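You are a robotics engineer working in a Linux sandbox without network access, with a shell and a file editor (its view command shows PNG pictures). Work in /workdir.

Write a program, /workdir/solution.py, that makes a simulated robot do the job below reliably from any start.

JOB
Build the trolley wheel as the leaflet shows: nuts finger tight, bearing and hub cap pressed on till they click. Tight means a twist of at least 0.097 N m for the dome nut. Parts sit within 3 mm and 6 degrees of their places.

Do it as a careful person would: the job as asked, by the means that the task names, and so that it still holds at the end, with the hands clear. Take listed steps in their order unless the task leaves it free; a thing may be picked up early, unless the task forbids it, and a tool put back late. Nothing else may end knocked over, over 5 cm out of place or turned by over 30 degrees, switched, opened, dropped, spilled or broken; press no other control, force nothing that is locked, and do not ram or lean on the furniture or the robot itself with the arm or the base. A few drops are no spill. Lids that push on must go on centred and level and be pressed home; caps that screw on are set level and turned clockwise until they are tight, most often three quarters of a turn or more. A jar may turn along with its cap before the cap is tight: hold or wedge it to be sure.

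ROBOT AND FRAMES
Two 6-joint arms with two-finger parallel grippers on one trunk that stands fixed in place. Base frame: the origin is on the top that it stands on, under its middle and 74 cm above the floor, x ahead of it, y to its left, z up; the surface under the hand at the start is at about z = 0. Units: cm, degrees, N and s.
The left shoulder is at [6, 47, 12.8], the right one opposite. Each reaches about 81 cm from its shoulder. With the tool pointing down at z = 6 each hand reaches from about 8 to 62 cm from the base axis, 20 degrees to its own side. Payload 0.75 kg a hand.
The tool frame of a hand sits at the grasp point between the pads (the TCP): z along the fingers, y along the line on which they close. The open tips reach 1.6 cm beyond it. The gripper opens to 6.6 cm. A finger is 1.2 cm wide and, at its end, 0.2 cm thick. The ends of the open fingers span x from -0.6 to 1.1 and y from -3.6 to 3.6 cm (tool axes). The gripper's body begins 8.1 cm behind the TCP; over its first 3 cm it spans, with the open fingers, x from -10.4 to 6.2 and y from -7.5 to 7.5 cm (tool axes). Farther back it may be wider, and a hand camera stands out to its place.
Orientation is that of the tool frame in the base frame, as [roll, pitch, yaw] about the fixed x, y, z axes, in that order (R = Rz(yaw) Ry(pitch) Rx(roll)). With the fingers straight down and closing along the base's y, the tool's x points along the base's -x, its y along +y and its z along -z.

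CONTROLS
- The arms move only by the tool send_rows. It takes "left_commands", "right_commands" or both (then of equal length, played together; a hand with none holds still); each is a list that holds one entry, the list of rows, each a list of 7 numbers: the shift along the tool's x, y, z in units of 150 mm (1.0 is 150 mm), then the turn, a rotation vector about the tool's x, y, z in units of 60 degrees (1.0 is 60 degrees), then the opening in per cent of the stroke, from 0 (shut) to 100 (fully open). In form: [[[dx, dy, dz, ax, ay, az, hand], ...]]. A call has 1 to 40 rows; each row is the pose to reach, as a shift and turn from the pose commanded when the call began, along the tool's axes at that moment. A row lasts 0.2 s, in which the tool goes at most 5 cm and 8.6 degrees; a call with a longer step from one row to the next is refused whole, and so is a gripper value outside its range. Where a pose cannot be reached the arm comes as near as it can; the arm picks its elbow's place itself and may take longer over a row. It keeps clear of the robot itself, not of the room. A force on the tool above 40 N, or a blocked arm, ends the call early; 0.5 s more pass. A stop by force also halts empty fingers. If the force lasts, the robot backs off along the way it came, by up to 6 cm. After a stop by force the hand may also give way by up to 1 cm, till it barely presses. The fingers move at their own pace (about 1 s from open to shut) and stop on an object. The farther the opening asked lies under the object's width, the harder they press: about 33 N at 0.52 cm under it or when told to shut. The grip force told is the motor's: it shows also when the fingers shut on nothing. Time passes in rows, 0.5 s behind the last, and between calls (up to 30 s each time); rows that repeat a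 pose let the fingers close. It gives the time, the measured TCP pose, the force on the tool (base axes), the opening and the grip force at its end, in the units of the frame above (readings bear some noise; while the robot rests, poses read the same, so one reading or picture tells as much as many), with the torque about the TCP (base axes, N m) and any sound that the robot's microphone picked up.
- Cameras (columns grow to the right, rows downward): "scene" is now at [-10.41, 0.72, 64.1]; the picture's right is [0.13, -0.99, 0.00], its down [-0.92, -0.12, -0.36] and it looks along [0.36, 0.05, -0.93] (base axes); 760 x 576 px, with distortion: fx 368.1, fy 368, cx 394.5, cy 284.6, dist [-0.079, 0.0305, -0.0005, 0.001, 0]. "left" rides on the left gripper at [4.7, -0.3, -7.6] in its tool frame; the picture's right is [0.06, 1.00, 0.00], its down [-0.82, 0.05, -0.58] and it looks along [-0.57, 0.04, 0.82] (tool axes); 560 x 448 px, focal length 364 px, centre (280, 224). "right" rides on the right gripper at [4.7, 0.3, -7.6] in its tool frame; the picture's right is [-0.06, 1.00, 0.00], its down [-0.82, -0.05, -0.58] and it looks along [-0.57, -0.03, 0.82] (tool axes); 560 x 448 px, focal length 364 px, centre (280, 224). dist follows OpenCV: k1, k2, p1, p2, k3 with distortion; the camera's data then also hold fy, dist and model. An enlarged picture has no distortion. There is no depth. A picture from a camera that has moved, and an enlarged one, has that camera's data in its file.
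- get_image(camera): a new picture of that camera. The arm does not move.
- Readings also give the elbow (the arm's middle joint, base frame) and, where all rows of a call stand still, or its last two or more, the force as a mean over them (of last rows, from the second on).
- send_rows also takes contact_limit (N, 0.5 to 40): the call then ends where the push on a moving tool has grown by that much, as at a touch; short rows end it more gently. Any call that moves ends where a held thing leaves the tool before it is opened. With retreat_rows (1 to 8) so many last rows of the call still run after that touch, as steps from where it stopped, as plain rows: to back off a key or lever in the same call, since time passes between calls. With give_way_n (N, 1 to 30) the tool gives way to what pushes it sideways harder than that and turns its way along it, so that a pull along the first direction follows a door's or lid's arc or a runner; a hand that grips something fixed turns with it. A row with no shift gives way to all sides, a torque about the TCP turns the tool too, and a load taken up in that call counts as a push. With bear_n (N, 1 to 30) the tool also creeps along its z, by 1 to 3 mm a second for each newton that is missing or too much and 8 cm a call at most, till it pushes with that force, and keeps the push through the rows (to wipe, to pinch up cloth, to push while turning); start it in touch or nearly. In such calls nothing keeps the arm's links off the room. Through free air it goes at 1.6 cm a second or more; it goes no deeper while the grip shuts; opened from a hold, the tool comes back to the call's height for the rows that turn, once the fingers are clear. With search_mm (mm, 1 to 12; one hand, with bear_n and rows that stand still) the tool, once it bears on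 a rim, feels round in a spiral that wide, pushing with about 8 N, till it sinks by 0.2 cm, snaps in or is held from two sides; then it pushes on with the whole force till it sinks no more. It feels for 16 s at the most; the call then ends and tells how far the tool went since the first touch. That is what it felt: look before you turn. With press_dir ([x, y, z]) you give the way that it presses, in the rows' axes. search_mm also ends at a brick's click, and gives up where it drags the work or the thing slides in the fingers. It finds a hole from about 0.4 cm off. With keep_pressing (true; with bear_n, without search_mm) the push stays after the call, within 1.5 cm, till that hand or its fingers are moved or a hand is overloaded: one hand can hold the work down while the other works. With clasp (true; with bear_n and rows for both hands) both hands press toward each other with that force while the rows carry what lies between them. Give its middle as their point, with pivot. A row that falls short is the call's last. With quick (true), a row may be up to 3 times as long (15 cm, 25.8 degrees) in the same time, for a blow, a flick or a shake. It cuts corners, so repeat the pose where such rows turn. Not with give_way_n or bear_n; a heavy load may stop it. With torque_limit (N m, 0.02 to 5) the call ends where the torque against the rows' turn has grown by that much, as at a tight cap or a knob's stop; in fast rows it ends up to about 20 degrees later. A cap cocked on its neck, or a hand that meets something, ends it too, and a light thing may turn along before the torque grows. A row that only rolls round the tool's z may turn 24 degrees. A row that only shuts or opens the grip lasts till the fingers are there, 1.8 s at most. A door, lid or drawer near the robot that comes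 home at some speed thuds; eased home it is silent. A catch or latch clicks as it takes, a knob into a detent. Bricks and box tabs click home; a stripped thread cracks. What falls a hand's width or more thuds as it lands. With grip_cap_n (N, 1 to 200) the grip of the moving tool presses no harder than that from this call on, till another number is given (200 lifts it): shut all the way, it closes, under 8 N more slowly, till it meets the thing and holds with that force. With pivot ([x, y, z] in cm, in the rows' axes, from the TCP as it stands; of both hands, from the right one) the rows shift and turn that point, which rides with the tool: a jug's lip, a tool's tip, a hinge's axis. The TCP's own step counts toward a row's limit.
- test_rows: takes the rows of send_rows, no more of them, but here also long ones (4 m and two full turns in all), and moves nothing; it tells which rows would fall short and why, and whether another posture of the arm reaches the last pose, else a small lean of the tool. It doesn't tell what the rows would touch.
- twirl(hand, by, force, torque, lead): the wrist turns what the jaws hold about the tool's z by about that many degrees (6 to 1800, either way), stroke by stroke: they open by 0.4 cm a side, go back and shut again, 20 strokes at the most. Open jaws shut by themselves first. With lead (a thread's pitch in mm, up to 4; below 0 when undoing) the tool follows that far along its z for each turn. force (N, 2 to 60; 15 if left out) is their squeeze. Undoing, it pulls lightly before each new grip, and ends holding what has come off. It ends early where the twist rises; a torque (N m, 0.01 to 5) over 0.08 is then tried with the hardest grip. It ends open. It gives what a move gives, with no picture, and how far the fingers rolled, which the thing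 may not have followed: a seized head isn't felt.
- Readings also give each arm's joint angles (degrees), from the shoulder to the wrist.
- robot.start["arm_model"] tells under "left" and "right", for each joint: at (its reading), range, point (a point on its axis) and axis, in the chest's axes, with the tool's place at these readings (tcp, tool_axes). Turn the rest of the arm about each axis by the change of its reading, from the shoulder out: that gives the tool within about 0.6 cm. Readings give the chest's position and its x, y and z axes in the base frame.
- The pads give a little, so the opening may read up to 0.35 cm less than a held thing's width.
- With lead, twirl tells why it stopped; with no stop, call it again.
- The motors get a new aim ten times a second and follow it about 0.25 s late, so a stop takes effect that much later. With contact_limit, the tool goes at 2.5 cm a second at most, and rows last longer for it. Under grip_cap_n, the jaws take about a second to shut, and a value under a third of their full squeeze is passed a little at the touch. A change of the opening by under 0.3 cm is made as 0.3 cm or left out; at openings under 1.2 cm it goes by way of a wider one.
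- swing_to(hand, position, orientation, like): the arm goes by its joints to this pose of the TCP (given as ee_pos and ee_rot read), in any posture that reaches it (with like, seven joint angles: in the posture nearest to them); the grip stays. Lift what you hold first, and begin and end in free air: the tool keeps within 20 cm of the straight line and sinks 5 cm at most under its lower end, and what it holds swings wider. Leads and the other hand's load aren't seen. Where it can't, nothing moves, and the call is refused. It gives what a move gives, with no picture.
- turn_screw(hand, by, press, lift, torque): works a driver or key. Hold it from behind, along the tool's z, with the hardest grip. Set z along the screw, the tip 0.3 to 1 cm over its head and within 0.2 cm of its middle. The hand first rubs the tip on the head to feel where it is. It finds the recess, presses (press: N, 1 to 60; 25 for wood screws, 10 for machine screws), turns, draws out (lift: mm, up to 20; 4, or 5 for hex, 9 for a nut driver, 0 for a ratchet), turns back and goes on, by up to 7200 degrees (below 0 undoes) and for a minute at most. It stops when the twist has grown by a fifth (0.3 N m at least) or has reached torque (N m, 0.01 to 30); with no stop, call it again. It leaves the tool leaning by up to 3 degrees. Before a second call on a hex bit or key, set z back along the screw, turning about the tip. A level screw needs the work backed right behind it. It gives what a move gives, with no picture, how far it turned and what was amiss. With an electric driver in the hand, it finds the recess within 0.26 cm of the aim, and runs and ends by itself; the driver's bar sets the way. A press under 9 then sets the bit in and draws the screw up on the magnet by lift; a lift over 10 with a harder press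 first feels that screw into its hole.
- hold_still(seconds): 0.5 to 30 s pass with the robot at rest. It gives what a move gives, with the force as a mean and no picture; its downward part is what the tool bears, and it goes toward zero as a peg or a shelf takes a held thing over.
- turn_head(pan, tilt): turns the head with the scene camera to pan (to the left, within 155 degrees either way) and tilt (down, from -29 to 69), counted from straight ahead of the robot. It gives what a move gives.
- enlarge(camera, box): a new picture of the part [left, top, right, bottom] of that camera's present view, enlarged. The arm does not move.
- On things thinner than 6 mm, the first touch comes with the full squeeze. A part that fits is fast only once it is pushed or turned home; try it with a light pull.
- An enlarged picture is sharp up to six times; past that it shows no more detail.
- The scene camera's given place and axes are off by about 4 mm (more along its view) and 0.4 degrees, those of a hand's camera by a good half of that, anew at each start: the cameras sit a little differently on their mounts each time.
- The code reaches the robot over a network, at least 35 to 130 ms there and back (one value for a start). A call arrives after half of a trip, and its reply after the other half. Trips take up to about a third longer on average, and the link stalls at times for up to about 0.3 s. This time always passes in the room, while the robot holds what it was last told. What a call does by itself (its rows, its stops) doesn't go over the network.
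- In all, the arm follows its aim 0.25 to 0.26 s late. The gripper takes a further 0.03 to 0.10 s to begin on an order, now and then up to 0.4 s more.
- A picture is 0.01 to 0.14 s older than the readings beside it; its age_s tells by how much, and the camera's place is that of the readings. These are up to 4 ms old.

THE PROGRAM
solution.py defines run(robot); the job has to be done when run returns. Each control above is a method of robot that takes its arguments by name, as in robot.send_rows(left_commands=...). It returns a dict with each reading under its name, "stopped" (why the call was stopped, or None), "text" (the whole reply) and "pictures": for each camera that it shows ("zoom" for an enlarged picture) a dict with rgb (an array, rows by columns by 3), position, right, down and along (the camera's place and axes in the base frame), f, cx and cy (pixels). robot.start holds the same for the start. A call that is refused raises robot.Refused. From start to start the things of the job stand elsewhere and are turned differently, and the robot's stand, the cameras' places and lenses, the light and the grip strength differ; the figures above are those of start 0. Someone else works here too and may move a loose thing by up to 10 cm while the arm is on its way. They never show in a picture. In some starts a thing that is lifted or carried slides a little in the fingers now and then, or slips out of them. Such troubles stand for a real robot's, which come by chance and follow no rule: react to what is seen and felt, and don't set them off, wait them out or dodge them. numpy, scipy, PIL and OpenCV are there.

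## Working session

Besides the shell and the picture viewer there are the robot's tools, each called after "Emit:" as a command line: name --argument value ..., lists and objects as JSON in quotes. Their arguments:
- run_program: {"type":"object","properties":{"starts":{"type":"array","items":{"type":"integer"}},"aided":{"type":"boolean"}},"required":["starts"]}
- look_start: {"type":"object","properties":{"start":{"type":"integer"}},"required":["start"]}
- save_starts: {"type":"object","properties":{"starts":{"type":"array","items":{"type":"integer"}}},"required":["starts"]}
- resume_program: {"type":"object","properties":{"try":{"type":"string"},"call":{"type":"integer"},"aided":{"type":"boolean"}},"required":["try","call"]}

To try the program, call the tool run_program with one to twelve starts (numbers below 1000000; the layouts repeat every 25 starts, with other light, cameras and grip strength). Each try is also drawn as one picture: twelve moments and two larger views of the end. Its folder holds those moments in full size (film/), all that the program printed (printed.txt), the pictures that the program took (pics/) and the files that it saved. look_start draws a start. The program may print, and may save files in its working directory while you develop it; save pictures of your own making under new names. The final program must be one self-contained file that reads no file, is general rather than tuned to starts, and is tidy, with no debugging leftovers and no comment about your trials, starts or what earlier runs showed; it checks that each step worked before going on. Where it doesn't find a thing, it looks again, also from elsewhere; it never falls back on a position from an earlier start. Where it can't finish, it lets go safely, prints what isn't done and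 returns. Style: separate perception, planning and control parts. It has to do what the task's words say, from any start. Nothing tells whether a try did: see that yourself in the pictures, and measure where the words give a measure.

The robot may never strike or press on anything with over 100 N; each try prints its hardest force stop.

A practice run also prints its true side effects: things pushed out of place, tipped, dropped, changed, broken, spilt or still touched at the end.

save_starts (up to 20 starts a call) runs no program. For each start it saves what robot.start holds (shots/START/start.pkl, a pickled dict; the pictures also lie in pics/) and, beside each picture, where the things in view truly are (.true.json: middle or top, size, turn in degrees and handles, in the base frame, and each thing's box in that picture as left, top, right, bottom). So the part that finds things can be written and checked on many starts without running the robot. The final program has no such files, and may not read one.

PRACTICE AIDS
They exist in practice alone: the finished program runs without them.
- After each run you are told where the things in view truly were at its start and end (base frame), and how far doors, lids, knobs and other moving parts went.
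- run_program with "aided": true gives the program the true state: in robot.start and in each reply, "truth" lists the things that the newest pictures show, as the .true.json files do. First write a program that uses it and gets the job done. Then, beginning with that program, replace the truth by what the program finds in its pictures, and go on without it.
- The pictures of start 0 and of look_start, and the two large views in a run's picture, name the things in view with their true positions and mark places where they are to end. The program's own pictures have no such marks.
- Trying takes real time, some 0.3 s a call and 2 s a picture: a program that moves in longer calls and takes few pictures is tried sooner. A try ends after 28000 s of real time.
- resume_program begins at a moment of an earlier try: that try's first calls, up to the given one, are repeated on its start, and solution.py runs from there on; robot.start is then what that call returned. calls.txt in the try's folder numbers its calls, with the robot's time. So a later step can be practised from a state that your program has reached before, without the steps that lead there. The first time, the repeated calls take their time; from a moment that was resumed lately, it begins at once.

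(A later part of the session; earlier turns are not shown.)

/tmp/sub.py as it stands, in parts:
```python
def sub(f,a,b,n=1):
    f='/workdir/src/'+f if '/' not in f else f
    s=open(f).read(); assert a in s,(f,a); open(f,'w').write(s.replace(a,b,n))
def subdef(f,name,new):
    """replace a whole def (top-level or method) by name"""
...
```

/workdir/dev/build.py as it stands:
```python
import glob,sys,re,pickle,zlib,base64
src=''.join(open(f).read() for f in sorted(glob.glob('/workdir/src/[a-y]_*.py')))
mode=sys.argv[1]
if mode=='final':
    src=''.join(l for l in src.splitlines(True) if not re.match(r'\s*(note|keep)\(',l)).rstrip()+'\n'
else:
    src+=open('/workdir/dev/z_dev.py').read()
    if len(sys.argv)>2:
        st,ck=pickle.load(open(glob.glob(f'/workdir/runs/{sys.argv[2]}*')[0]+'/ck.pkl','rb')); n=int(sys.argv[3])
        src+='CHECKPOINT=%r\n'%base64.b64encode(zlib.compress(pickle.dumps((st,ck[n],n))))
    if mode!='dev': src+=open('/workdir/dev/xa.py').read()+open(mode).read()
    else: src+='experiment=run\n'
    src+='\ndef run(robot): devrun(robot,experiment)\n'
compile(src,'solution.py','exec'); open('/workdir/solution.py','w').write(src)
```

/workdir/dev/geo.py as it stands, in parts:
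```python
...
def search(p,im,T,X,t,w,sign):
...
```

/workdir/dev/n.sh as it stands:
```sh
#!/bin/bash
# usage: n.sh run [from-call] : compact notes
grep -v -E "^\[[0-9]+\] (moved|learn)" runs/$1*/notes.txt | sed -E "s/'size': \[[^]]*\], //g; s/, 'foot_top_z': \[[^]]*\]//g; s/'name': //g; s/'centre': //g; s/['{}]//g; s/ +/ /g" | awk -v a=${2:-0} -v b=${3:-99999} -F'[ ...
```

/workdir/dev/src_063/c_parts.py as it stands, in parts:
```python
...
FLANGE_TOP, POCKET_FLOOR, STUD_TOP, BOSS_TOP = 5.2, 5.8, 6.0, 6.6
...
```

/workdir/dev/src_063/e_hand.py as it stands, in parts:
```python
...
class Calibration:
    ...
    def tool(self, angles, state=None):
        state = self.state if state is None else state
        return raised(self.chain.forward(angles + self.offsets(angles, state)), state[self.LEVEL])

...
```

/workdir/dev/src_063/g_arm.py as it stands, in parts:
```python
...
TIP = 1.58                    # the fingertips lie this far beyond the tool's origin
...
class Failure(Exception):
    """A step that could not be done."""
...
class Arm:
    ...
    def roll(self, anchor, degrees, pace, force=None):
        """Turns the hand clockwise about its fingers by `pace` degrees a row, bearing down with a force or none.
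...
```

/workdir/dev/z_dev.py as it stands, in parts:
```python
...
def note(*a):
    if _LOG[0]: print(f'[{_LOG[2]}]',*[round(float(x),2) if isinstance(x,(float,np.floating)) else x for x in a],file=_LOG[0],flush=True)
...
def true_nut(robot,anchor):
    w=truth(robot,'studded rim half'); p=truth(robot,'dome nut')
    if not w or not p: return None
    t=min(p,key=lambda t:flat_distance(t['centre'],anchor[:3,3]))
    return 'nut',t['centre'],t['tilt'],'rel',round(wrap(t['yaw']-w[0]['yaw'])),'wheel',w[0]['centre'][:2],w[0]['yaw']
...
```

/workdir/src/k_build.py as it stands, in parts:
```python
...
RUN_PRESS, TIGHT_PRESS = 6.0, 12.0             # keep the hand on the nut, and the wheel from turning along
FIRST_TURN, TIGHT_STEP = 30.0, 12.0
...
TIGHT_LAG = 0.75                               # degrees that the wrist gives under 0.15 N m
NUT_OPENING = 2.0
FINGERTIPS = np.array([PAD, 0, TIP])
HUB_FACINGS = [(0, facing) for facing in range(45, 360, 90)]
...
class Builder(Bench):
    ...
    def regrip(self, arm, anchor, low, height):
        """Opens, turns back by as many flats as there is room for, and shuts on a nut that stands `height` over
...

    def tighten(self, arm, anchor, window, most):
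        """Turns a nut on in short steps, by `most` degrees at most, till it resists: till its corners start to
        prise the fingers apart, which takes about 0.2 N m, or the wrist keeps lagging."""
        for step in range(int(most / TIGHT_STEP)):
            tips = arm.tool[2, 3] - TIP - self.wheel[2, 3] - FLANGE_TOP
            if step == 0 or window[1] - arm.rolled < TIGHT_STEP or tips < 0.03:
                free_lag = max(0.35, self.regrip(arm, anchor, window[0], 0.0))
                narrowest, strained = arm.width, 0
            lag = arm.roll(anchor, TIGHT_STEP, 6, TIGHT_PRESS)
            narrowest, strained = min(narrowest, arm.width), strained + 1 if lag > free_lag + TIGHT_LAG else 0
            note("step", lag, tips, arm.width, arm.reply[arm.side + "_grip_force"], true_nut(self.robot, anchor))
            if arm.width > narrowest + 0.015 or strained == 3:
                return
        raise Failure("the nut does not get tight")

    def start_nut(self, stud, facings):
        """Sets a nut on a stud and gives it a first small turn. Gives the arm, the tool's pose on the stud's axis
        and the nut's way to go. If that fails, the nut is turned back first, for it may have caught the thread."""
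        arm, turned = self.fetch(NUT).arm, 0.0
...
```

```bash
cd /workdir && cat > /tmp/e.py <<'E'
import sys; sys.path.insert(0,'dev')
from sub import sub, subdef
subdef('src/k_build.py','tighten','''    def tighten(self, arm, anchor, window, most):
        """Turns a nut on in short steps, by `most` degrees at most, till it resists: till its corners prise
        the fingers apart, which takes about 0.2 N m, or the wrist keeps lagging."""
        turned = 0.0
        while turned < most:
            tips = arm.tool[2, 3] - TIP - self.wheel[2, 3] - FLANGE_TOP
            if turned == 0 or window[1] - arm.rolled < TIGHT_STEP or tips < 0.03:
                free_lag = max(0.35, self.regrip(arm, anchor, window[0], 0.0))
                narrowest, strained = arm.width, 0
            step = TIGHT_STEP / 2 if arm.width > narrowest else TIGHT_STEP
            lag = arm.roll(anchor, step, 6, TIGHT_PRESS)
            narrowest, strained = min(narrowest, arm.width), strained + 1 if lag > free_lag + TIGHT_LAG else 0
            note("step", lag, tips, arm.width, arm.reply[arm.side + "_grip_force"], arm.reply[arm.side + "_wrist_torque"][2], true_nut(self.robot, anchor))
            if arm.width > narrowest + PRISED or strained == 3:
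                return
            turned += step
        raise Failure("the nut does not get tight")
''')
sub('src/k_build.py','''NUT_OPENING = 2.0
''','''PRISED = 0.065                                 # the fingers part by this much only if forced: it is beyond their play
NUT_OPENING = 2.0
''')
E
python3 /tmp/e.py && sed -n 1,14p src/k_build.py && grep -n "def tighten" -A22 src/k_build.py
python3 dev/build.py dev && python3 dev/lint.py
```

```text
# ======================================================================================
# Planning: the steps of the leaflet
# ======================================================================================
PITCH = 0.125                                  # of the studs' thread
THREAD_START = 5.87                            # where a nut's underside rests before it is turned
RUN_PRESS, TIGHT_PRESS = 6.0, 12.0             # keep the hand on the nut, and the wheel from turning along
FIRST_TURN, TIGHT_STEP = 30.0, 12.0
OFF_STUD = 0.27                                # a nut that shows this far from the stud's axis is not on it
TIGHT_LAG = 0.75                               # degrees that the wrist gives under 0.15 N m
PRISED = 0.065                                 # the fingers part by this much only if forced: it is beyond their play
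NUT_OPENING = 2.0
FINGERTIPS = np.array([PAD, 0, TIP])
HUB_FACINGS = [(0, facing) for facing in range(45, 360, 90)]
PRESS_OPENINGS = {TUBE: 0.9, BEARING: 1.5, CAP: 2.2}
322:    def tighten(self, arm, anchor, window, most):
323-        """Turns a nut on in short steps, by `most` degrees at most, till it resists: till its corners prise
324-        the fingers apart, which takes about 0.2 N m, or the wrist keeps lagging."""
325-        turned = 0.0
326-        while turned < most:
327-            tips = arm.tool[2, 3] - TIP - self.wheel[2, 3] - FLANGE_TOP
328-            if turned == 0 or window[1] - arm.rolled < TIGHT_STEP or tips < 0.03:
329-                free_lag = max(0.35, self.regrip(arm, anchor, window[0], 0.0))
330-                narrowest, strained = arm.width, 0
331-            step = TIGHT_STEP / 2 if arm.width > narrowest else TIGHT_STEP
332-            lag = arm.roll(anchor, step, 6, TIGHT_PRESS)
333-            narrowest, strained = min(narrowest, arm.width), strained + 1 if lag > free_lag + TIGHT_LAG else 0
334-            note("step", lag, tips, arm.width, arm.reply[arm.side + "_grip_force"], arm.reply[arm.side + "_wrist_torque"][2], true_nut(self.robot, anchor))
335-            if arm.width > narrowest + PRISED or strained == 3:
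336-                return
337-            turned += step
338-        raise Failure("the nut does not get tight")
339-
340-    def start_nut(self, stud, facings):
341-        """Sets a nut on a stud and gives it a first small turn. Gives the arm, the tool's pose on the stud's axis
342-        and the nut's way to go. If that fails, the nut is turned back first, for it may have caught the thread."""
343-        arm, turned = self.fetch(NUT).arm, 0.0
344-        try:
undefined ['copy', 'pickle', 'time', 'zlib', 'CHECKPOINT', 'contextlib', 'base64', 'traceback']
unused resumed now
unused def __getattr__
unused const _KEEP
681 122 keep(picture=picture, tag=kind.name, kind=kind.edges.__name__, guess=guess, place=fit.place, spread=spread, tilt=tilt)
707 130 note("locate held", kind.name, fit.share, fit.count, difference(inverse(guess) @ fit.pose, np.eye(4)) * [1, 1, 1, 57, 57, 57])
723 147 keep(picture=picture, tag="askew " + kind.name, kind=kind.edges.__name__, point=point, place=fit.place, spread=spread, truth=_B[0].robot.truth)
1111 122 note("force", reply[self.side + "_force"], np.degrees(np.array(aims[first:first + 20]) - self.angles)[:8])
1113 145 note("moved", self.side, self.tool[:3, 3], difference(self.tool, path[-1])[:3], np.degrees(self.aim - self.angles), np.degrees(last_run))
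1389 121 note("chose", cost(option), goal[:3, 3], wrap(facing_of(goal) - arm.bearing(goal[:3, 3])), tilt_of(goal))
1650 160 note("true", [(t["centre"], t["tilt"]) for t in self.robot.truth or [] if kind.name.split()[0] in t["name"]], self.wheel[:2, 3], yaw_of(self.wheel))
1861 190 note("seated", kind.name, fit and (inverse(self.wheel) @ fit.pose)[:3, 2:].T, [(t["centre"], t["tilt"]) for t in self.robot.truth or [] if "rim" in t[
1974 121 note("hover miss", miss[:3], np.degrees(miss[3:]), self.load and true_miss(self.robot, self.load.kind, spot))
2045 144 note("stroke", round(stroke), height, arm.tool[2, 3] - TIP - self.wheel[2, 3] - FLANGE_TOP, arm.width, true_nut(self.robot, anchor))
2059 155 note("step", lag, tips, arm.width, arm.reply[arm.side + "_grip_force"], arm.reply[arm.side + "_wrist_torque"][2], true_nut(self.robot, anchor))
2077 121 note("nut started", self.load.pose[:3, 3] - apply(self.wheel, STUD_PLACES[stud]), true_nut(self.robot, tool))
2137 138 note("press", force, arm.tool[2, 3] - TIP - self.wheel[2, 3], reply[arm.side + "_force"], true_miss(self.robot, kind, UP * 0))
2234 137 if _LOG[0]: print(f'[{_LOG[2]}]',*[round(float(x),2) if isinstance(x,(float,np.floating)) else x for x in a],file=_LOG[0],flush=True)
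2238 161 p=k.pop('picture'); k['pic']=dict(rgb=p.rgb.astype('u1'),focal=p.focal,centre=p.centre,camera=p.camera.copy(),dist=p.dist,hidden=np.packbits(p.hidden>
2252 141 if isinstance(x,tuple) and len(x)==2 and isinstance(x[0],str) and x[0]=='L': l=Load.__new__(Load); vars(l).update(_dec(x[1],b)); return l
2260 199 arms=[(_enc({k:v for k,v in vars(a).items() if k not in('robot','chain','lens','calibration','reply')},b),_enc({k:v for k,v in vars(a.calibration).ite
2285 212 extra=[l for l in r['text'].split('\n') if not l.startswith(('clock','left_','right_','chest','head pan','left joints','right joints','taken','every r
2286 157 if extra and n!='test_rows': note('TEXT',n,{a:b for a,b in k.items() if 'commands' not in a and a not in('position','like','orientation')},extra)
2307 122 note('real',time.time()-t,'cpu',time.process_time(),'MB',__import__('resource').getrusage(0).ru_maxrss//1024); _snap()
2308 122 st=dict(spy.start); st.pop('truth',0); st['pictures']={k:dict(p,rgb=p['rgb'].shape) for k,p in st['pictures'].items()}
['                note("spotted", kind.name, _, point)', '    keep(picture=whole, tag="survey")', '    note("locate", kind.name, fit.share, fit.count, fit.pose[:3, 3], yaw_of(fit.pose), tilt_of(fit.pose))', '    keep(picture=picture, tag=kind.name, kind=kind.edges.__name__, guess=guess, place=fit.place, spread=spread, tilt=tilt)', '    note("refine", fit.share, fit.count, difference(fit.pose, guess) * [1, 1, 1, 57, 57, 57])', '    keep(picture=picture, tag="closely", kind=kind.edges.__name__, guess=guess, place=fit.place)', '    note("locate held", kind.name, fit.share, fit.count, difference(inverse(guess) @ fit.pose, np.eye(4)) * [1, 1, 1, 57, 57, 57])', '    keep(picture=picture, tag="held " + kind.name, kind=edges.__name__, guess=guess, place=fit.place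)', '    note("askew", kind.name, fit.share, fit.count, apply(fit.pose, kind.height / 2 * UP), tilt_of(fit.pose))', '    keep(picture=picture, tag="askew " + kind.name, kind=kind.edges.__name__, point=point, place=fit.place, spread=spread, truth=_B[0].robot.truth)', '    note("height", kind.name, fit.share, fit.count, heights[aside.argmin()], aside.min(), tilt_of(fit.pose))', '    keep(picture=picture, tag="seated " + kind.name, kind=edges.__name__, guess=seat, place=fit.place)', '        note("learn", miss[:3], np.degrees(miss[3:]), round(surprise, 1))', '        note("fingers", self.side, fit.share, difference(inverse(fit.place), self.told_mount))', '                note("force", reply[self.side + "_force"], np.degrees(np.array(aims[first:first + 20]) - self.angles)[:8])', '        note("moved", self.side, self.tool[:3, 3], difference(self.tool, path[-1])[:3], np.degrees(self.aim - self.angles), np.degrees(last_run))', '                note("touched down", difference(goal, self.tool))', '    def in_the_open(self, position):', '        places = [self.in_the_open(end[:3, 3]) for end in ends]', '            place = self.in_the_open(place)', '                note("chose", cost(option), goal[:3, 3], wrap(facing_of(goal) - arm.bearing(goal[:3, 3])), tilt_of(goal))', '        note("grabbed", kind.name, held[:3, 3], arm.width)', '            note("true", [(t["centre"], t["tilt"]) for t in self.robot.truth or [] if kind.name.split()[0] in t["name"]], self.wheel[:2, 3], yaw_of(self.wheel))', '        note("retrieved", difference(arm.tool, grasp), arm.width)', '                note("=====", steps[0][0])', '                note("FAILURE", error)', '            note("watched", miss[:3], np.degrees(miss[3:]))', '        note("seated", kind.name, fit and (inverse(self.wheel) @ fit.pose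)[:3, 2:].T, [(t["centre"], t["tilt"]) for t in self.robot.truth or [] if "rim" in t["name"] or "tyre" in t["name"]])', '        note("tyre down", difference(arm.tool, seat))', '            note("outer down", height, difference(arm.tool, raised(seat, height)), arm.reply[arm.side + "_force"])', '                note("searched", difference(arm.tool, seat))', '            note("hover miss", miss[:3], np.degrees(miss[3:]), self.load and true_miss(self.robot, self.load.kind, spot))', '            note("regrip", miss, difference(arm.tool, anchor)[:2], lag)', '            note("stroke", round(stroke), height, arm.tool[2, 3] - TIP - self.wheel[2, 3] - FLANGE_TOP, arm.width, true_nut(self.robot, anchor))', '            note("step", lag, tips, arm.width, arm.reply[arm.side + "_grip_force"], arm.reply[arm.side + "_wrist_torque"][2], true_nut(self.robot, anchor))', '            note("nut down", difference(arm.tool, tool), arm.rolled, true_nut(self.robot, tool))', '            note("nut started", self.load.pose[:3, 3] - apply(self.wheel, STUD_PLACES[stud]), true_nut(self.robot, tool))', '                note("turned back", true_nut(self.robot, arm.tool))', '        note(true_nut(self.robot, tool))', '            note("press", force, arm.tool[2, 3] - TIP - self.wheel[2, 3], reply[arm.side + "_force"], true_miss(self.robot, kind, UP * 0))', '        note(true_miss(self.robot, kind, UP * 0))', '            note("tube down", difference(arm.tool, raised(tool, -depth)), true_miss(self.robot, TUBE, UP * 0))', '        note("set on", difference(arm.tool, tool), true_miss(self.robot, kind, UP * 0))', '            note("started", difference(arm.tool, tool), true_miss(self.robot, kind, UP * 0))', '        note("taken off", difference(arm.tool, tool), arm.width, true_miss(self.robot, BEARING, UP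 * 0))', 'def note(*a):', 'def keep(**k):', "    with open('keep.pkl','ab') as f: pickle.dump([k],f)", "    def __init__(s,r): s._r=r; s.start=r.start; s.Refused=r.Refused; s.truth=r.start.get('truth')", "            except s.Refused as e: note('REFUSED',n,e); raise", "            if r.get('truth'): s.truth=r['truth']", "            if extra and n!='test_rows': note('TEXT',n,{a:b for a,b in k.items() if 'commands' not in a and a not in('position','like','orientation')},extra)", "def truth(robot,name): return [t for t in (robot.truth or []) if t['name']==name]", 'def true_miss(robot,kind,spot):', "    w=truth(robot,'studded rim half') or truth(robot,'outer rim half'); p=truth(robot,TRUE[kind.name])", 'def true_nut(robot,anchor):', "    w=truth(robot,'studded rim half'); p=truth(robot,'dome nut')", "    _LOG[0]=open('notes.txt','w'); t=time.time(); spy=Spy(robot)", '    except Exception: note(traceback.format_exc()); print(traceback.format_exc()[-200:])', "    note('real',time.time()-t,'cpu',time.process_time(),'MB',__import__('resource').getrusage(0).ru_maxrss//1024); _snap()", "    st=dict(spy.start); st.pop('truth',0); st['pictures']={k:dict(p,rgb=p['rgb'].shape) for k,p in st['pictures'].items()}", "    pickle.dump((st,_CK),open('ck.pkl','wb'))"]
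```

Emit:
run_program --starts '[19,176,360,343,318,200]' --aided true

```text
start 19: the program ran to its end; ended at 1298 s after 949 calls; force stops 0; side effects: none; picture: runs/064_start19/film.png
truly, at the start (base frame, cm): studded rim half middle [15.4, 4.2, 3.0], turned -57.0 degrees; trolley tyre middle [12.4, 24.9, 2.5], turned -95.0 degrees; outer rim half middle [32.5, -21.7, 2.0], turned -33.0 degrees; spacer tube middle [19.5, -28.4, 3.4], turned -115.0 degrees; dome nut middle [12.1, -19.1, 0.9], turned -71.0 degrees; dome nut middle [-0.3, -9.3, 0.9], turned -107.0 degrees; dome nut middle [0.7, -25.7, 0.9], turned -79.0 degrees; dome nut middle [3.4, -22.1, 0.9], turned -59.0 degrees; wheel bearing middle [16.5, -20.4, 0.4], turned -87.0 degrees; hub cap middle [0.0, -16.8, 0.7], turned -58.0 degrees; peg block middle [19.5, -28.4, 1.2], turned -115.0 degrees
truly, at the end (base frame, cm): studded rim half middle [16.7, 3.8, 3.0], turned -60.0 degrees; trolley tyre middle [16.7, 3.8, 2.6], turned -140.0 degrees; outer rim half middle [16.7, 3.8, 4.6], turned -59.0 degrees; spacer tube middle [16.7, 3.8, 3.3], turned -89.0 degrees; dome nut middle [18.7, 0.5, 6.1], turned 3.0 degrees; dome nut middle [14.7, 7.2, 6.1], turned 107.0 degrees; dome nut middle [20.0, 5.8, 6.0], turned -28.0 degrees; dome nut middle [13.3, 1.9, 6.1], turned 127.0 degrees; wheel bearing middle [16.7, 3.8, 6.2], turned -77.0 degrees; hub cap middle [16.7, 3.8, 6.2], turned -83.0 degrees; peg block middle [19.5, -28.5, 1.2], turned -115.0 degrees
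The wheel is built.

start 176: the program ran to its end; ended at 1575 s after 1086 calls; force stops 0; side effects: none; picture: runs/064_start176/film.png
truly, at the start (base frame, cm): studded rim half middle [14.8, 3.1, 3.0], turned 141.0 degrees; trolley tyre middle [8.6, -23.6, 2.5], turned 92.0 degrees; outer rim half middle [3.9, 21.3, 2.0], turned 127.0 degrees; spacer tube middle [17.8, 37.0, 3.4], turned 102.0 degrees; dome nut middle [27.5, 14.3, 0.9], turned 126.0 degrees; dome nut middle [24.8, 20.5, 0.9], turned 67.0 degrees; dome nut middle [20.8, 24.5, 0.9], turned 123.0 degrees; dome nut middle [31.7, 24.9, 0.9], turned 113.0 degrees; wheel bearing middle [16.9, 14.7, 0.4], turned 89.0 degrees; hub cap middle [23.9, 29.2, 0.7], turned 86.0 degrees; peg block middle [17.8, 37.0, 1.2], turned 102.0 degrees
truly, at the end (base frame, cm): studded rim half middle [17.4, 2.8, 3.0], turned 142.0 degrees; trolley tyre middle [17.4, 2.8, 2.6], turned 126.0 degrees; outer rim half middle [17.4, 2.8, 4.6], turned 142.0 degrees; spacer tube middle [17.4, 2.8, 3.3], turned 59.0 degrees; dome nut middle [14.3, 5.2, 6.1], turned 157.0 degrees; dome nut middle [20.5, 0.4, 6.1], turned -124.0 degrees; dome nut middle [19.8, 5.9, 6.0], turned -78.0 degrees; dome nut middle [15.0, -0.3, 6.1], turned -127.0 degrees; wheel bearing middle [17.4, 2.8, 6.2], turned 103.0 degrees; hub cap middle [17.4, 2.8, 6.2], turned 46.0 degrees; peg block middle [17.8, 37.0, 1.2], turned 102.0 degrees
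The wheel is built.

start 360: the program ran to its end; ended at 1197 s after 871 calls; force stops 0; side effects: none; picture: runs/064_start360/film.png
truly, at the start (base frame, cm): studded rim half middle [17.5, -3.8, 3.0], turned -35.0 degrees; trolley tyre middle [13.3, 22.3, 2.5], turned -73.0 degrees; outer rim half middle [23.1, -22.6, 2.0], turned -33.0 degrees; spacer tube middle [31.3, -36.8, 3.4], turned -96.0 degrees; wheel bearing middle [3.4, -7.3, 0.4], turned -106.0 degrees; peg block middle [31.3, -36.8, 1.2], turned -96.0 degrees; leaflet middle [44.6, 10.8, 13.3], turned -72.0 degrees
truly, at the end (base frame, cm): studded rim half middle [17.0, -4.5, 3.0], turned -35.0 degrees; trolley tyre middle [17.0, -4.5, 2.6], turned -97.0 degrees; outer rim half middle [17.0, -4.5, 4.6], turned -34.0 degrees; spacer tube middle [17.0, -4.5, 3.3], turned -57.0 degrees; dome nut middle [13.8, -2.3, 6.1], turned 45.0 degrees; dome nut middle [14.8, -7.7, 6.1], turned 42.0 degrees; dome nut middle [19.2, -1.3, 6.1], turned 11.0 degrees; dome nut middle [20.2, -6.7, 6.1], turned -63.0 degrees; wheel bearing middle [17.0, -4.5, 6.2], turned -50.0 degrees; hub cap middle [17.0, -4.5, 6.2], turned -54.0 degrees; peg block middle [31.2, -36.7, 1.2], turned -96.0 degrees; leaflet middle [44.6, 10.8, 13.3], turned -72.0 degrees
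The wheel is built.

start 343: the program ran to its end; ended at 1186 s after 868 calls; force stops 0; side effects: none; picture: runs/064_start343/film.png
truly, at the start (base frame, cm): studded rim half middle [21.0, 1.2, 3.0], turned -69.0 degrees; trolley tyre middle [26.3, 25.8, 2.5], turned -92.0 degrees; outer rim half middle [25.3, -19.1, 2.0], turned -65.0 degrees; spacer tube middle [19.2, -34.9, 3.4], turned -114.0 degrees; dome nut middle [7.4, -11.5, 0.9], turned -108.0 degrees; dome nut middle [3.1, -21.1, 0.9], turned -98.0 degrees; dome nut middle [8.9, -23.6, 0.9], turned -122.0 degrees; dome nut middle [-1.3, -27.0, 0.9], turned -56.0 degrees; wheel bearing middle [8.8, -19.6, 0.4], turned -77.0 degrees; hub cap middle [10.1, -30.9, 0.7], turned -110.0 degrees; peg block middle [19.2, -34.9, 1.2], turned -114.0 degrees
truly, at the end (base frame, cm): studded rim half middle [21.1, 0.6, 3.0], turned -72.0 degrees; trolley tyre middle [21.1, 0.7, 2.6], turned -131.0 degrees; outer rim half middle [21.1, 0.6, 4.6], turned -72.0 degrees; spacer tube middle [21.1, 0.6, 3.3], turned -95.0 degrees; dome nut middle [19.8, 4.3, 6.1], turned 64.0 degrees; dome nut middle [17.4, -0.6, 6.1], turned 126.0 degrees; dome nut middle [24.8, 1.8, 6.1], turned -27.0 degrees; dome nut middle [22.3, -3.1, 6.1], turned 18.0 degrees; wheel bearing middle [21.1, 0.6, 6.2], turned -99.0 degrees; hub cap middle [21.1, 0.6, 6.2], turned -121.0 degrees; peg block middle [19.6, -34.6, 1.2], turned -115.0 degrees
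The wheel is built.

start 318: the program ran to its end; ended at 1313 s after 913 calls; force stops 0; side effects: none; picture: runs/064_start318/film.png
truly, at the start (base frame, cm): studded rim half middle [21.0, 1.2, 3.0], turned -69.0 degrees; trolley tyre middle [26.3, 25.8, 2.5], turned -92.0 degrees; outer rim half middle [25.3, -19.1, 2.0], turned -65.0 degrees; spacer tube middle [19.2, -34.9, 3.4], turned -114.0 degrees; dome nut middle [7.4, -11.5, 0.9], turned -108.0 degrees; dome nut middle [3.1, -21.1, 0.9], turned -98.0 degrees; dome nut middle [8.9, -23.6, 0.9], turned -122.0 degrees; dome nut middle [-1.3, -27.0, 0.9], turned -56.0 degrees; wheel bearing middle [8.8, -19.6, 0.4], turned -77.0 degrees; hub cap middle [10.1, -30.9, 0.7], turned -110.0 degrees; peg block middle [19.2, -34.9, 1.2], turned -114.0 degrees
truly, at the end (base frame, cm): studded rim half middle [20.2, -0.4, 3.0], turned -69.0 degrees; trolley tyre middle [20.2, -0.3, 2.6], turned -127.0 degrees; outer rim half middle [20.2, -0.4, 4.6], turned -68.0 degrees; spacer tube middle [20.2, -0.4, 3.3], turned -91.0 degrees; dome nut middle [21.6, -4.0, 6.1], turned -68.0 degrees; dome nut middle [18.8, 3.3, 6.1], turned 64.0 degrees; dome nut middle [16.6, -1.8, 6.1], turned 135.0 degrees; dome nut middle [23.8, 1.1, 6.1], turned 22.0 degrees; wheel bearing middle [20.2, -0.4, 6.2], turned -94.0 degrees; hub cap middle [20.2, -0.4, 6.2], turned -112.0 degrees; peg block middle [19.2, -34.9, 1.2], turned -114.0 degrees
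The wheel is built.

start 200: the program ran to its end; ended at 1177 s after 824 calls; force stops 0; side effects: none; picture: runs/064_start200/film.png
truly, at the start (base frame, cm): studded rim half middle [14.0, -4.4, 3.0], turned -72.0 degrees; trolley tyre middle [15.8, 26.0, 2.5], turned -75.0 degrees; outer rim half middle [26.3, -23.2, 2.0], turned -21.0 degrees; spacer tube middle [20.7, -36.3, 3.4], turned -108.0 degrees; dome nut middle [3.8, -25.2, 0.9], turned -83.0 degrees; peg block middle [20.7, -36.3, 1.2], turned -108.0 degrees
truly, at the end (base frame, cm): studded rim half middle [15.5, -8.9, 3.0], turned -76.0 degrees; trolley tyre middle [15.5, -8.9, 2.6], turned -58.0 degrees; outer rim half middle [15.6, -8.9, 4.6], turned 13.0 degrees; spacer tube middle [15.5, -8.9, 3.3], turned -94.0 degrees; dome nut middle [14.6, -5.2, 6.1], turned 105.0 degrees; dome nut middle [16.4, -12.7, 6.1], turned 29.0 degrees; dome nut middle [11.7, -9.9, 6.1], turned 117.0 degrees; dome nut middle [19.3, -8.0, 6.1], turned 13.0 degrees; wheel bearing middle [15.6, -8.9, 6.2], turned -127.0 degrees; hub cap middle [15.6, -8.9, 6.2], turned -127.0 degrees; peg block middle [20.7, -36.3, 1.2], turned -108.0 degrees
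The wheel is built.
```

```bash
cd /workdir; cat > /tmp/tv.py <<'E'
import re,glob,sys,numpy as np
for f in sorted(glob.glob('runs/%s_*/notes.txt'%sys.argv[1])):
    cur=None;nuts=[]
    for l in open(f):
        m=re.search(r"'rel', (-?\d+)",l)
        if 'nut started' in l: cur=dict(start=int(m.group(1)) if m else 0,steps=[],end=None); nuts.append(cur)
        elif '] step' in l and cur is not None:
            p=l.split(); cur['steps'].append((float(p[2]),float(p[3]),float(p[4]),float(p[6]),(cur['start']-int(m.group(1)))%360 if m else -1))
        elif cur and re.match(r"\[\d+\] \('nut'",l) and m: cur['end']=(cur['start']-int(m.group(1)))%360
    print(f.split('/')[1], [l[:90] for l in open(f) if 'FAILURE' in l or 'crack' in l])
    for n in nuts:
        S=np.array(n['steps'])
        if not len(S): continue
        print('   n%d free lag %.2f tq %.3f |'%(len(S),S[:5,0].mean(),S[:5,3].mean()),' | '.join('%.1f %.2f w%.2f tq%.2f %d'%tuple(s) for s in S[-4:]),'end',n['end'])
E
python3 /tmp/tv.py 064
```

```text
064_start176 ['[194] FAILURE the dome nut has slid in the fingers\n', '[251] FAILURE the dome nut has slid in the fingers\n', '[526] FAILURE the dome nut has slid in the fingers\n', '[569] FAILURE the dome nut has slid in the fingers\n', '[693] FAILURE the nut is not between the fingers\n', '[708] FAILURE the wheel has been moved\n']
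   n10 free lag 0.34 tq 0.048 | 0.3 0.21 w1.20 tq0.05 177 | 0.7 0.21 w1.20 tq0.18 187 | 1.2 0.18 w1.24 tq0.25 193 | 1.1 0.09 w1.28 tq0.30 193 end 194
   n11 free lag 0.41 tq 0.026 | 0.7 0.15 w1.20 tq0.19 186 | 1.3 0.13 w1.24 tq0.28 193 | 1.3 0.03 w1.24 tq0.36 195 | 1.1 -0.01 w1.32 tq0.21 195 end 196
   n21 free lag 0.37 tq 0.044 | 0.9 0.35 w1.36 tq0.17 332 | 1.5 0.36 w1.24 tq0.34 203 | 1.6 0.32 w1.24 tq0.32 206 | 1.5 0.28 w1.28 tq0.30 206 end 207
   n10 free lag 0.37 tq 0.072 | 0.5 0.06 w1.20 tq0.05 177 | 1.0 0.06 w1.20 tq0.17 187 | 1.2 0.03 w1.24 tq0.29 193 | 1.1 -0.04 w1.32 tq0.23 195 end 195
064_start19 ['[410] FAILURE the fingers missed the dome nut\n']
   n23 free lag 0.34 tq 0.052 | 0.1 0.01 w1.24 tq0.02 203 | 1.0 0.07 w1.24 tq0.26 208 | 0.7 -0.00 w1.30 tq0.21 208 | 1.1 0.08 w1.33 tq0.22 209 end 209
   n10 free lag 0.26 tq 0.038 | 0.2 0.26 w1.21 tq0.09 179 | 0.7 0.25 w1.24 tq0.15 186 | 1.0 0.17 w1.27 tq0.25 188 | 1.0 0.12 w1.30 tq0.32 189 end 190
   n17 free lag 0.25 tq 0.030 | 0.4 0.01 w1.33 tq0.10 193 | 0.3 0.03 w1.21 tq0.05 193 | 1.4 0.12 w1.21 tq0.25 194 | 1.1 0.02 w1.33 tq0.21 195 end 195
   n11 free lag 0.34 tq 0.052 | 1.0 0.23 w1.24 tq0.17 190 | 1.3 0.21 w1.24 tq0.26 192 | 1.1 0.18 w1.27 tq0.28 193 | 1.1 0.08 w1.30 tq0.30 193 end 193
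064_start200 ['[120] FAILURE the fingers missed the studded half\n']
   n10 free lag 0.55 tq 0.022 | 0.8 0.23 w1.22 tq-0.03 182 | 1.3 0.22 w1.22 tq0.11 192 | 1.4 0.22 w1.27 tq0.21 196 | 0.9 0.13 w1.32 tq0.19 197 end 197
   n11 free lag 0.15 tq -0.028 | 0.5 0.17 w1.22 tq0.09 187 | 0.8 0.11 w1.20 tq0.18 189 | 1.3 0.08 w1.26 tq0.31 195 | 1.6 0.02 w1.34 tq0.25 197 end 197
   n10 free lag 0.18 tq -0.004 | 0.5 0.25 w1.22 tq0.04 181 | 0.8 0.25 w1.22 tq0.18 190 | 1.2 0.21 w1.27 tq0.26 193 | 1.0 0.10 w1.32 tq0.18 194 end 194
   n10 free lag 0.66 tq 0.040 | 0.6 0.19 w1.22 tq0.04 181 | 1.1 0.19 w1.22 tq0.17 189 | 1.3 0.15 w1.27 tq0.28 194 | 1.3 0.08 w1.30 tq0.24 195 end 196
064_start318 ['[480] FAILURE the nut is not between the fingers\n', '[578] FAILURE the dome nut has slid in the fingers\n', '[821] FAILURE the hub cap is no longer where it was\n']
   n11 free lag 0.34 tq 0.050 | 0.6 0.10 w1.22 tq0.10 181 | 0.8 0.07 w1.24 tq0.19 190 | 1.3 0.02 w1.25 tq0.25 194 | 1.1 0.08 w1.30 tq0.22 195 end 195
   n9 free lag 0.28 tq 0.046 | 0.5 0.36 w1.22 tq0.06 168 | 0.3 0.37 w1.22 tq0.07 179 | 1.2 0.35 w1.20 tq0.23 186 | 1.0 0.23 w1.27 tq0.27 188 end 189
   n15 free lag 0.37 tq 0.036 | 1.0 0.01 w0.84 tq0.25 197 | 0.1 0.24 w1.24 tq-0.05 198 | 1.4 -0.02 w1.24 tq0.28 197 | 1.1 0.09 w1.32 tq0.27 199 end 199
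   n10 free lag 0.40 tq 0.092 | 0.6 0.28 w1.22 tq0.08 179 | 0.8 0.29 w1.22 tq0.21 190 | 1.0 0.27 w1.24 tq0.29 195 | 1.1 0.16 w1.30 tq0.28 195 end 195
064_start343 ['[140] FAILURE the dome nut is no longer where it was\n']
   n10 free lag 0.48 tq 0.058 | 0.6 0.13 w1.21 tq0.06 179 | 0.8 0.02 w1.21 tq0.12 188 | 1.4 0.26 w1.25 tq0.28 195 | 1.3 0.22 w1.29 tq0.26 194 end 195
   n16 free lag 0.41 tq 0.048 | 0.3 0.09 w1.25 tq0.04 191 | 0.8 0.02 w1.21 tq0.16 191 | 1.2 0.02 w1.25 tq0.29 191 | 1.1 0.11 w1.29 tq0.24 192 end 192
   n10 free lag 0.66 tq 0.118 | 0.9 0.04 w1.21 tq0.18 181 | 1.0 0.04 w1.21 tq0.22 191 | 1.2 0.03 w1.25 tq0.25 194 | 1.2 0.20 w1.29 tq0.21 194 end 195
   n10 free lag 0.50 tq 0.078 | 0.6 0.34 w1.21 tq-0.02 180 | 1.1 0.33 w1.21 tq0.18 190 | 1.2 0.30 w1.25 tq0.27 196 | 0.9 0.22 w1.29 tq0.27 196 end 196
064_start360 ['[324] FAILURE the dome nut has slid in the fingers\n', '[562] FAILURE the dome nut has slid in the fingers\n']
   n10 free lag 0.20 tq 0.026 | 0.3 0.25 w1.21 tq0.05 182 | 0.7 0.25 w1.23 tq0.24 191 | 0.7 0.21 w1.23 tq0.23 195 | 0.7 0.18 w1.28 tq0.21 195 end 196
   n10 free lag 0.20 tq 0.030 | 0.6 0.16 w1.21 tq0.14 180 | 1.2 0.15 w1.23 tq0.21 188 | 0.8 0.10 w1.25 tq0.23 190 | 1.0 0.06 w1.30 tq0.24 191 end 191
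   n11 free lag 0.27 tq 0.040 | 0.9 0.13 w1.23 tq0.17 188 | 1.2 0.08 w1.23 tq0.25 192 | 1.2 0.04 w1.25 tq0.26 195 | 0.8 0.02 w1.32 tq0.20 196 end 196
   n10 free lag 0.32 tq 0.040 | 0.6 0.25 w1.21 tq0.11 181 | 1.1 0.25 w1.23 tq0.27 189 | 1.2 0.19 w1.25 tq0.24 191 | 0.9 0.12 w1.28 tq0.20 195 end 195
```

```bash
cd /workdir && W=170 dev/n.sh 064_start176 665 745 | grep -E "step|regrip|FAIL|TEXT"; echo; W=170 dev/n.sh 064_start318 455 520 | grep -E "step|regrip|FAIL|TEXT"
```

```text
[665] step 0.51 0.27 1.2 33.1 0.06 (nut, [20.1, 4.4, 6.1], 0, rel, -76, wheel, [17.2, 1.8], 131.0)
[666] step 0.21 0.25 1.2 32.9 0.05 (nut, [20.1, 4.4, 6.1], 0, rel, -88, wheel, [17.2, 1.8], 131.0)
[667] step 0.14 0.24 1.2 33.0 0.02 (nut, [20.1, 4.4, 6.1], 0, rel, -100, wheel, [17.2, 1.8], 131.0)
[668] step 0.32 0.23 1.2 33.1 0.03 (nut, [20.1, 4.4, 6.1], 0, rel, -112, wheel, [17.2, 1.8], 131.0)
[669] step 0.21 0.23 1.2 33.0 0.04 (nut, [20.1, 4.4, 6.1], 0, rel, -124, wheel, [17.2, 1.8], 131.0)
[670] step 0.07 0.22 1.2 32.8 0.02 (nut, [20.1, 4.4, 6.1], 0, rel, -136, wheel, [17.2, 1.8], 131.0)
[671] step 0.53 0.22 1.2 32.5 0.07 (nut, [20.1, 4.4, 6.1], 0, rel, -147, wheel, [17.2, 1.8], 131.0)
[672] step 0.38 0.19 1.2 33.3 0.06 (nut, [20.1, 4.4, 6.1], 0, rel, -160, wheel, [17.2, 1.8], 131.0)
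[673] step 0.47 0.18 1.2 32.9 0.09 (nut, [20.1, 4.4, 6.1], 0, rel, -171, wheel, [17.2, 1.8], 131.0)
[674] step 0.64 0.18 1.2 33.5 0.05 (nut, [20.1, 4.4, 6.1], 0, rel, 177, wheel, [17.2, 1.8], 131.0)
[675] step 0.39 0.1 1.2 32.5 0.14 (nut, [20.1, 4.4, 6.0], 0, rel, 164, wheel, [17.2, 1.8], 131.0)
[676] step 0.92 0.09 1.2 33.1 0.21 (nut, [20.1, 4.4, 6.0], 0, rel, 157, wheel, [17.2, 1.8], 131.0)
[677] step 0.99 0.04 1.24 32.8 0.28 (nut, [20.1, 4.4, 6.0], 0, rel, 151, wheel, [17.2, 1.8], 131.0)
[680] regrip -0.26 [-0.04 -0.03] 0.21
[684] regrip -0.02 [-0.08 -0.15] 0.21
[686] step 0.38 -0.05 1.2 33.4 0.07 (nut, [20.2, 4.3, 6.0], 0, rel, 151, wheel, [17.2, 1.8], 130.0)
[687] step 2.03 0.08 0.84 33.0 0.49 (nut, [20.4, 4.3, 6.0], 0, rel, 150, wheel, [17.4, 1.9], 129.0)
[690] regrip -0.4 [-0.23 -0.03] 0.8
[692] regrip 0.05 [0.01 0.01] 0.8
[693] FAILURE the nut is not between the fingers
[708] FAILURE the wheel has been moved

[455] step 1.72 -0.01 1.24 33.0 0.33 (nut, [19.8, 4.4, 6.0], 0, rel, 134, wheel, [21.1, 0.7], -69.0)
[458] regrip -0.34 [ 0.13 -0.01] 0.03
[462] regrip 0.01 [ 0.14 -0.25] 0.03
[464] step 0.98 -0.0 1.3 33.1 0.19 (nut, [19.7, 4.2, 6.0], 0, rel, 134, wheel, [21.1, 0.5], -69.0)
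[465] step 1.26 0.15 1.22 33.3 0.29 (nut, [19.7, 4.3, 6.0], 0, rel, 133, wheel, [21.0, 0.6], -69.0)
[468] regrip -0.27 [0.09 0.04] 0.01
[472] regrip -0.01 [ 0.08 -0.05] 0.01
[474] step 0.97 0.01 0.84 33.4 0.25 (nut, [19.3, 3.9, 6.0], 0, rel, 134, wheel, [20.8, 0.3], -69.0)
[477] regrip -0.37 [ 0.14 -0.05] 0.31
[479] regrip 0.1 [0.01 0.02] 0.31
[480] FAILURE the nut is not between the fingers
[514] regrip -0.13 [0.03 0.04] 0.01
[516] step 0.07 0.24 1.24 32.8 -0.05 (nut, [18.9, 3.8, 6.0], 0, rel, 133, wheel, [20.4, 0.1], -68.0)
[519] regrip -0.37 [0. 0.09] 0.04
```

```bash
cd /workdir && cat > /tmp/tw.py <<'E'
import re,glob,sys,numpy as np
R=[]
for f in sorted(glob.glob('runs/%s_*/notes.txt'%sys.argv[1])):
    cur=None;nuts=[]
    for l in open(f):
        m=re.search(r"'rel', (-?\d+)",l)
        if 'nut started' in l: cur=dict(start=int(m.group(1)) if m else 0,steps=[],end=None); nuts.append(cur)
        elif '] step' in l and cur is not None:
            p=l.split(); cur['steps'].append((float(p[2]),float(p[3]),float(p[4]),float(p[6]),(cur['start']-int(m.group(1)))%360 if m else -1))
    for n in nuts:
        S=np.array(n['steps'])
        if not len(S): continue
        k=np.argmax(S[:,4]>172); F=S[:k]
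        R.append(F[:,[0,3]]-F[:,[0,3]].mean(0))
        print(f[-13:-10],' '.join('%d:%.2f'%(s[4],s[3]) for s in S[:12]))
R=np.vstack(R); print(R.std(0),np.corrcoef(R.T)[0,1])
E
python3 /tmp/tw.py 064
```

```text
176 105:0.05 117:0.04 129:0.04 141:0.05 153:0.06 165:0.03 177:0.05 187:0.18 193:0.25 193:0.30
176 103:0.02 115:0.06 128:0.04 140:0.01 151:0.00 163:0.05 175:0.08 186:0.19 193:0.28 195:0.36 195:0.21
176 50:0.06 63:0.06 75:0.05 87:0.02 99:0.03 111:0.04 123:0.02 134:0.07 147:0.06 158:0.09 170:0.05 183:0.14
176 110:0.10 117:0.06 129:0.08 141:0.07 153:0.05 165:0.08 177:0.05 187:0.17 193:0.29 195:0.23
t19 111:0.03 123:0.04 135:0.07 147:0.05 159:0.07 171:0.04 183:0.14 191:0.20 194:0.32 194:0.14 194:0.11 194:0.09
t19 107:0.04 119:0.01 131:0.04 143:0.03 155:0.07 168:0.04 179:0.09 186:0.15 188:0.25 189:0.32
t19 103:-0.01 115:0.05 127:0.01 140:0.03 152:0.07 163:0.06 175:0.06 185:0.12 192:0.21 193:0.22 192:0.26 193:0.10
t19 108:0.05 120:0.07 132:0.05 144:0.03 156:0.06 168:0.08 180:0.08 190:0.17 192:0.26 193:0.28 193:0.30
200 110:0.01 122:0.03 134:0.02 146:0.02 158:0.03 170:-0.03 182:-0.03 192:0.11 196:0.21 197:0.19
200 106:-0.02 118:-0.02 131:-0.01 142:-0.05 154:-0.04 166:0.01 178:-0.01 187:0.09 189:0.18 195:0.31 197:0.25
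200 109:-0.03 121:0.02 133:0.01 145:-0.01 157:-0.01 169:-0.02 181:0.04 190:0.18 193:0.26 194:0.18
200 109:0.06 121:0.04 133:0.01 145:0.04 157:0.05 169:-0.01 181:0.04 189:0.17 194:0.28 195:0.24
318 108:0.10 120:0.04 132:0.06 145:0.01 151:0.04 163:0.03 169:0.08 181:0.10 190:0.19 194:0.25 195:0.22
318 109:0.05 121:0.04 133:0.04 145:0.06 156:0.04 168:0.06 179:0.07 186:0.23 188:0.27
318 113:0.02 125:0.06 137:0.03 149:0.04 161:0.03 173:0.06 184:0.10 192:0.22 197:0.33 197:0.19 198:0.29 197:0.25
318 107:0.06 119:0.10 131:0.11 143:0.08 155:0.11 168:0.06 179:0.08 190:0.21 195:0.29 195:0.28
343 106:0.05 118:0.09 131:0.05 142:0.04 155:0.06 167:0.03 179:0.06 188:0.12 195:0.28 194:0.26
343 106:0.07 118:0.02 130:0.05 142:0.04 154:0.06 165:0.05 177:0.04 185:0.15 190:0.31 191:0.17 191:0.04 191:0.00
343 109:0.04 121:0.16 133:0.06 145:0.17 157:0.16 169:0.12 181:0.18 191:0.22 194:0.25 194:0.21
343 108:0.13 120:0.03 132:0.08 144:0.06 156:0.09 168:0.02 180:-0.02 190:0.18 196:0.27 196:0.27
360 110:-0.01 122:0.05 134:0.04 146:0.02 159:0.03 171:0.04 182:0.05 191:0.24 195:0.23 195:0.21
360 108:0.01 120:0.02 132:0.02 144:0.04 156:0.06 168:0.07 180:0.14 188:0.21 190:0.23 191:0.24
360 108:0.06 120:0.04 132:0.05 144:0.06 156:-0.01 168:0.05 180:0.08 188:0.17 192:0.25 195:0.26 196:0.20
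360 111:0.03 122:0.02 134:0.06 146:0.05 158:0.04 170:0.02 181:0.11 189:0.27 191:0.24 195:0.20
[0.12574246 0.02266215] 0.16451181692425698
```

```bash
cd /workdir && grep -n "\.roll(\|regrip(\|TIGHT_LAG\|\.reply" src/*.py dev/*.py | cut -c1-170 | grep -v "^dev/x" ; cat dev/build.py
```

```text
src/k_build.py:9:TIGHT_LAG = 0.75                               # degrees that the wrist gives under 0.15 N m
src/k_build.py:188:            note("outer down", height, difference(arm.tool, raised(seat, height)), arm.reply[arm.side + "_force"])
src/k_build.py:295:    def regrip(self, arm, anchor, low, height):
src/k_build.py:300:        lag = arm.roll(anchor, -60 * ((arm.rolled - low + 2) // 60), 20)
src/k_build.py:316:                self.regrip(arm, anchor, window[0], height)
src/k_build.py:318:            arm.roll(anchor, stroke, 20, RUN_PRESS)
src/k_build.py:329:                free_lag = max(0.35, self.regrip(arm, anchor, window[0], 0.0))
src/k_build.py:332:            lag = arm.roll(anchor, step, 6, TIGHT_PRESS)
src/k_build.py:333:            narrowest, strained = min(narrowest, arm.width), strained + 1 if lag > free_lag + TIGHT_LAG else 0
src/k_build.py:334:            note("step", lag, tips, arm.width, arm.reply[arm.side + "_grip_force"], arm.reply[arm.side + "_wrist_torque"][2], true_nut(self.robot, anch
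src/k_build.py:349:            arm.roll(tool, turned, 10, RUN_PRESS)
dev/z_dev.py:33:def _read2(s,r): s.reply=r; return _read(s,r)
import glob,sys,re,pickle,zlib,base64
src=''.join(open(f).read() for f in sorted(glob.glob('/workdir/src/[a-y]_*.py')))
mode=sys.argv[1]
if mode=='final':
    src=''.join(l for l in src.splitlines(True) if not re.match(r'\s*(note|keep)\(',l)).rstrip()+'\n'
else:
    src+=open('/workdir/dev/z_dev.py').read()
    if len(sys.argv)>2:
        st,ck=pickle.load(open(glob.glob(f'/workdir/runs/{sys.argv[2]}*')[0]+'/ck.pkl','rb')); n=int(sys.argv[3])
        src+='CHECKPOINT=%r\n'%base64.b64encode(zlib.compress(pickle.dumps((st,ck[n],n))))
    if mode!='dev': src+=open('/workdir/dev/xa.py').read()+open(mode).read()
    else: src+='experiment=run\n'
    src+='\ndef run(robot): devrun(robot,experiment)\n'
compile(src,'solution.py','exec'); open('/workdir/solution.py','w').write(src)
```

```bash
cd /workdir && grep -c "has slid" runs/05[5-9]_*/notes.txt runs/06[34]_*/notes.txt | grep -v ":0"; W=170 dev/n.sh 064_start176 180 200; W=170 dev/n.sh 064_start360 308 326 ; W=200 dev/n.sh 064_start200 108 150
```

```text
runs/055_start305/notes.txt:1
runs/056_start314/notes.txt:1
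runs/057_start329/notes.txt:1
runs/057_start330/notes.txt:1
runs/058_start203/notes.txt:2
runs/058_start310/notes.txt:4
runs/058_start326/notes.txt:1
runs/058_start329/notes.txt:2
runs/058_start334/notes.txt:2
runs/059_start340/notes.txt:1
runs/059_start341/notes.txt:1
runs/063_start339/notes.txt:1
runs/063_start350/notes.txt:2
runs/063_start355/notes.txt:1
runs/063_start357/notes.txt:1
runs/063_start358/notes.txt:1
runs/063_start359/notes.txt:1
runs/063_start360/notes.txt:1
runs/064_start176/notes.txt:4
runs/064_start318/notes.txt:1
runs/064_start360/notes.txt:2
[181] refine 0.8 89 [-0.01 0. -0.01 -0. 0.04 -0.02]
[182] locate held dome nut 0.38 10 [ 0. 0.03 -0.01 -0. 0. -0. ]
[182] hover miss [-0.14 -0.14 -0. ] [ 0.15 -0.12 -0.04] (true, array([0.07, 0.25, 7.4 ]), 0)
[187] refine 0.82 92 [-0.01 0.01 0.01 0.03 0.02 -0. ]
[188] locate held dome nut 0.4 10 [ 0.01 0.01 -0.01 -0. 0. -0. ]
[188] hover miss [0.07 0.05 0.01] [ 0.03 -0.28 -0. ] (true, array([-0.13, 0.05, 7.4 ]), 0)
[189] nut down [-0.04 -0.04 -0.04 0. 0. 0. ] -4.49 (nut, [20.6, -0.7, 6.7], 0, rel, -24, wheel, [16.9, 1.5], 136.0)
[191] refine 0.45 40 [-0.76 -0.22 -0.04 -0.08 0.08 -0.16]
[192] locate held dome nut 0.52 13 [-0.26 -0.03 -0.21 -0.02 0. 0. ]
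[193] turned back (nut, [20.5, -0.3, 6.1], 0, rel, -14, wheel, [17.0, 1.4], 136.0)
[194] turned back (nut, [20.6, -0.2, 8.7], 1, rel, 21, wheel, [17.0, 1.4], 136.0)
[194] FAILURE the dome nut has slid in the fingers
[199] chose 1.94 [10.07 15.74 2.11] -0.06 0.12
[311] refine 0.82 107 [ 0.05 -0.09 -0.04 0.06 -0.11 -0.61]
[312] locate held dome nut 0.8 20 [0.03 0.01 0.01 0.01 0. 0. ]
[312] hover miss [ 0.06 -0.1 -0.02] [ 0.29 -0.09 -0.53] (true, array([-0.04, 0.11, 7.3 ]), 0)
[317] refine 0.79 104 [-0. 0. -0. 0.06 -0.11 -0.03]
[318] locate held dome nut 0.8 20 [0.03 0.01 0.01 0.01 0. 0. ]
[318] hover miss [0.01 0.05 0.03] [-0.08 -0.05 0.1 ] (true, array([ 0.06, -0.09, 7.2 ]), 0)
[319] nut down [ 0. -0.07 0.17 -0. 0. 0. ] -70.03 (nut, [14.1, -1.7, 6.7], 0, rel, 0, wheel, [17.3, -3.9], -36.0)
[321] refine 0.71 92 [-0.03 -0.06 -0.01 0.04 -0.11 0.65]
[322] locate held dome nut 0.57 13 [-0.25 0.06 -0.2 0. 0. 0. ]
[323] turned back (nut, [14.1, -1.7, 6.7], 0, rel, 10, wheel, [17.3, -3.9], -36.0)
[324] turned back (nut, [14.1, -1.9, 9.3], 0, rel, 45, wheel, [17.3, -3.9], -36.0)
[324] FAILURE the dome nut has slid in the fingers
[109] spotted outer half 0.99 [ 24.83 -22.4 2.6 ]
[109] spotted hub cap 0.91 [ 9.15 -33.07 1.4 ]
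[109] spotted bearing 0.78 [ 8.61 -22.4 0.8 ]
[109] spotted dome nut 0.9 [ 11.76 -27.84 1.35]
[109] spotted dome nut 0.87 [ 3.91 -18.82 1.35]
[109] spotted dome nut 0.84 [ 2.75 -25.22 1.35]
[109] spotted dome nut 0.83 [11.22 3.62 1.35]
[109] ===== the studded half
[110] chose 0.0 [13.45 -7.98 18.02] 0.4 0.0
[112] locate studded half 0.88 269 [12.46 -4.07 0.01] 20.77 0.5
[112] locate outer half 0.47 144 [12.44 -4.1 -0.05] 20.88 0.16
[113] chose 0.17 [12.5 -3.89 3.48] -15.61 0.0
[115] locate studded half 0.85 226 [12.44 -4.1 0.08] 20.95 0.37
[115] locate outer half 0.48 124 [12.42 -4.12 -0. ] 20.97 0.28
[120] grabbed studded half [0.34 0. 3.33] 5.22
[120] FAILURE the fingers missed the studded half
[128] chose 0.0 [12.14 -7.65 17.99] 0.4 0.0
[131] locate studded half 0.89 270 [12.27 -4.79 -0.05] 19.4 0.15
[131] locate outer half 0.49 148 [12.25 -4.8 -0.12] 19.49 0.23
[132] chose 0.8 [11.98 -4.62 3.45] 72.4 0.0
[134] locate studded half 0.8 214 [12.32 -4.75 -0.01] 19.48 0.59
[134] locate outer half 0.47 123 [12.36 -4.77 -0.08] 19.51 0.55
[139] grabbed studded half [0.3 0. 3.51] 5.17
[146] ===== the tyre
[150] chose 0.01 [14.14 30.33 20.42] -1.0 0.0
```

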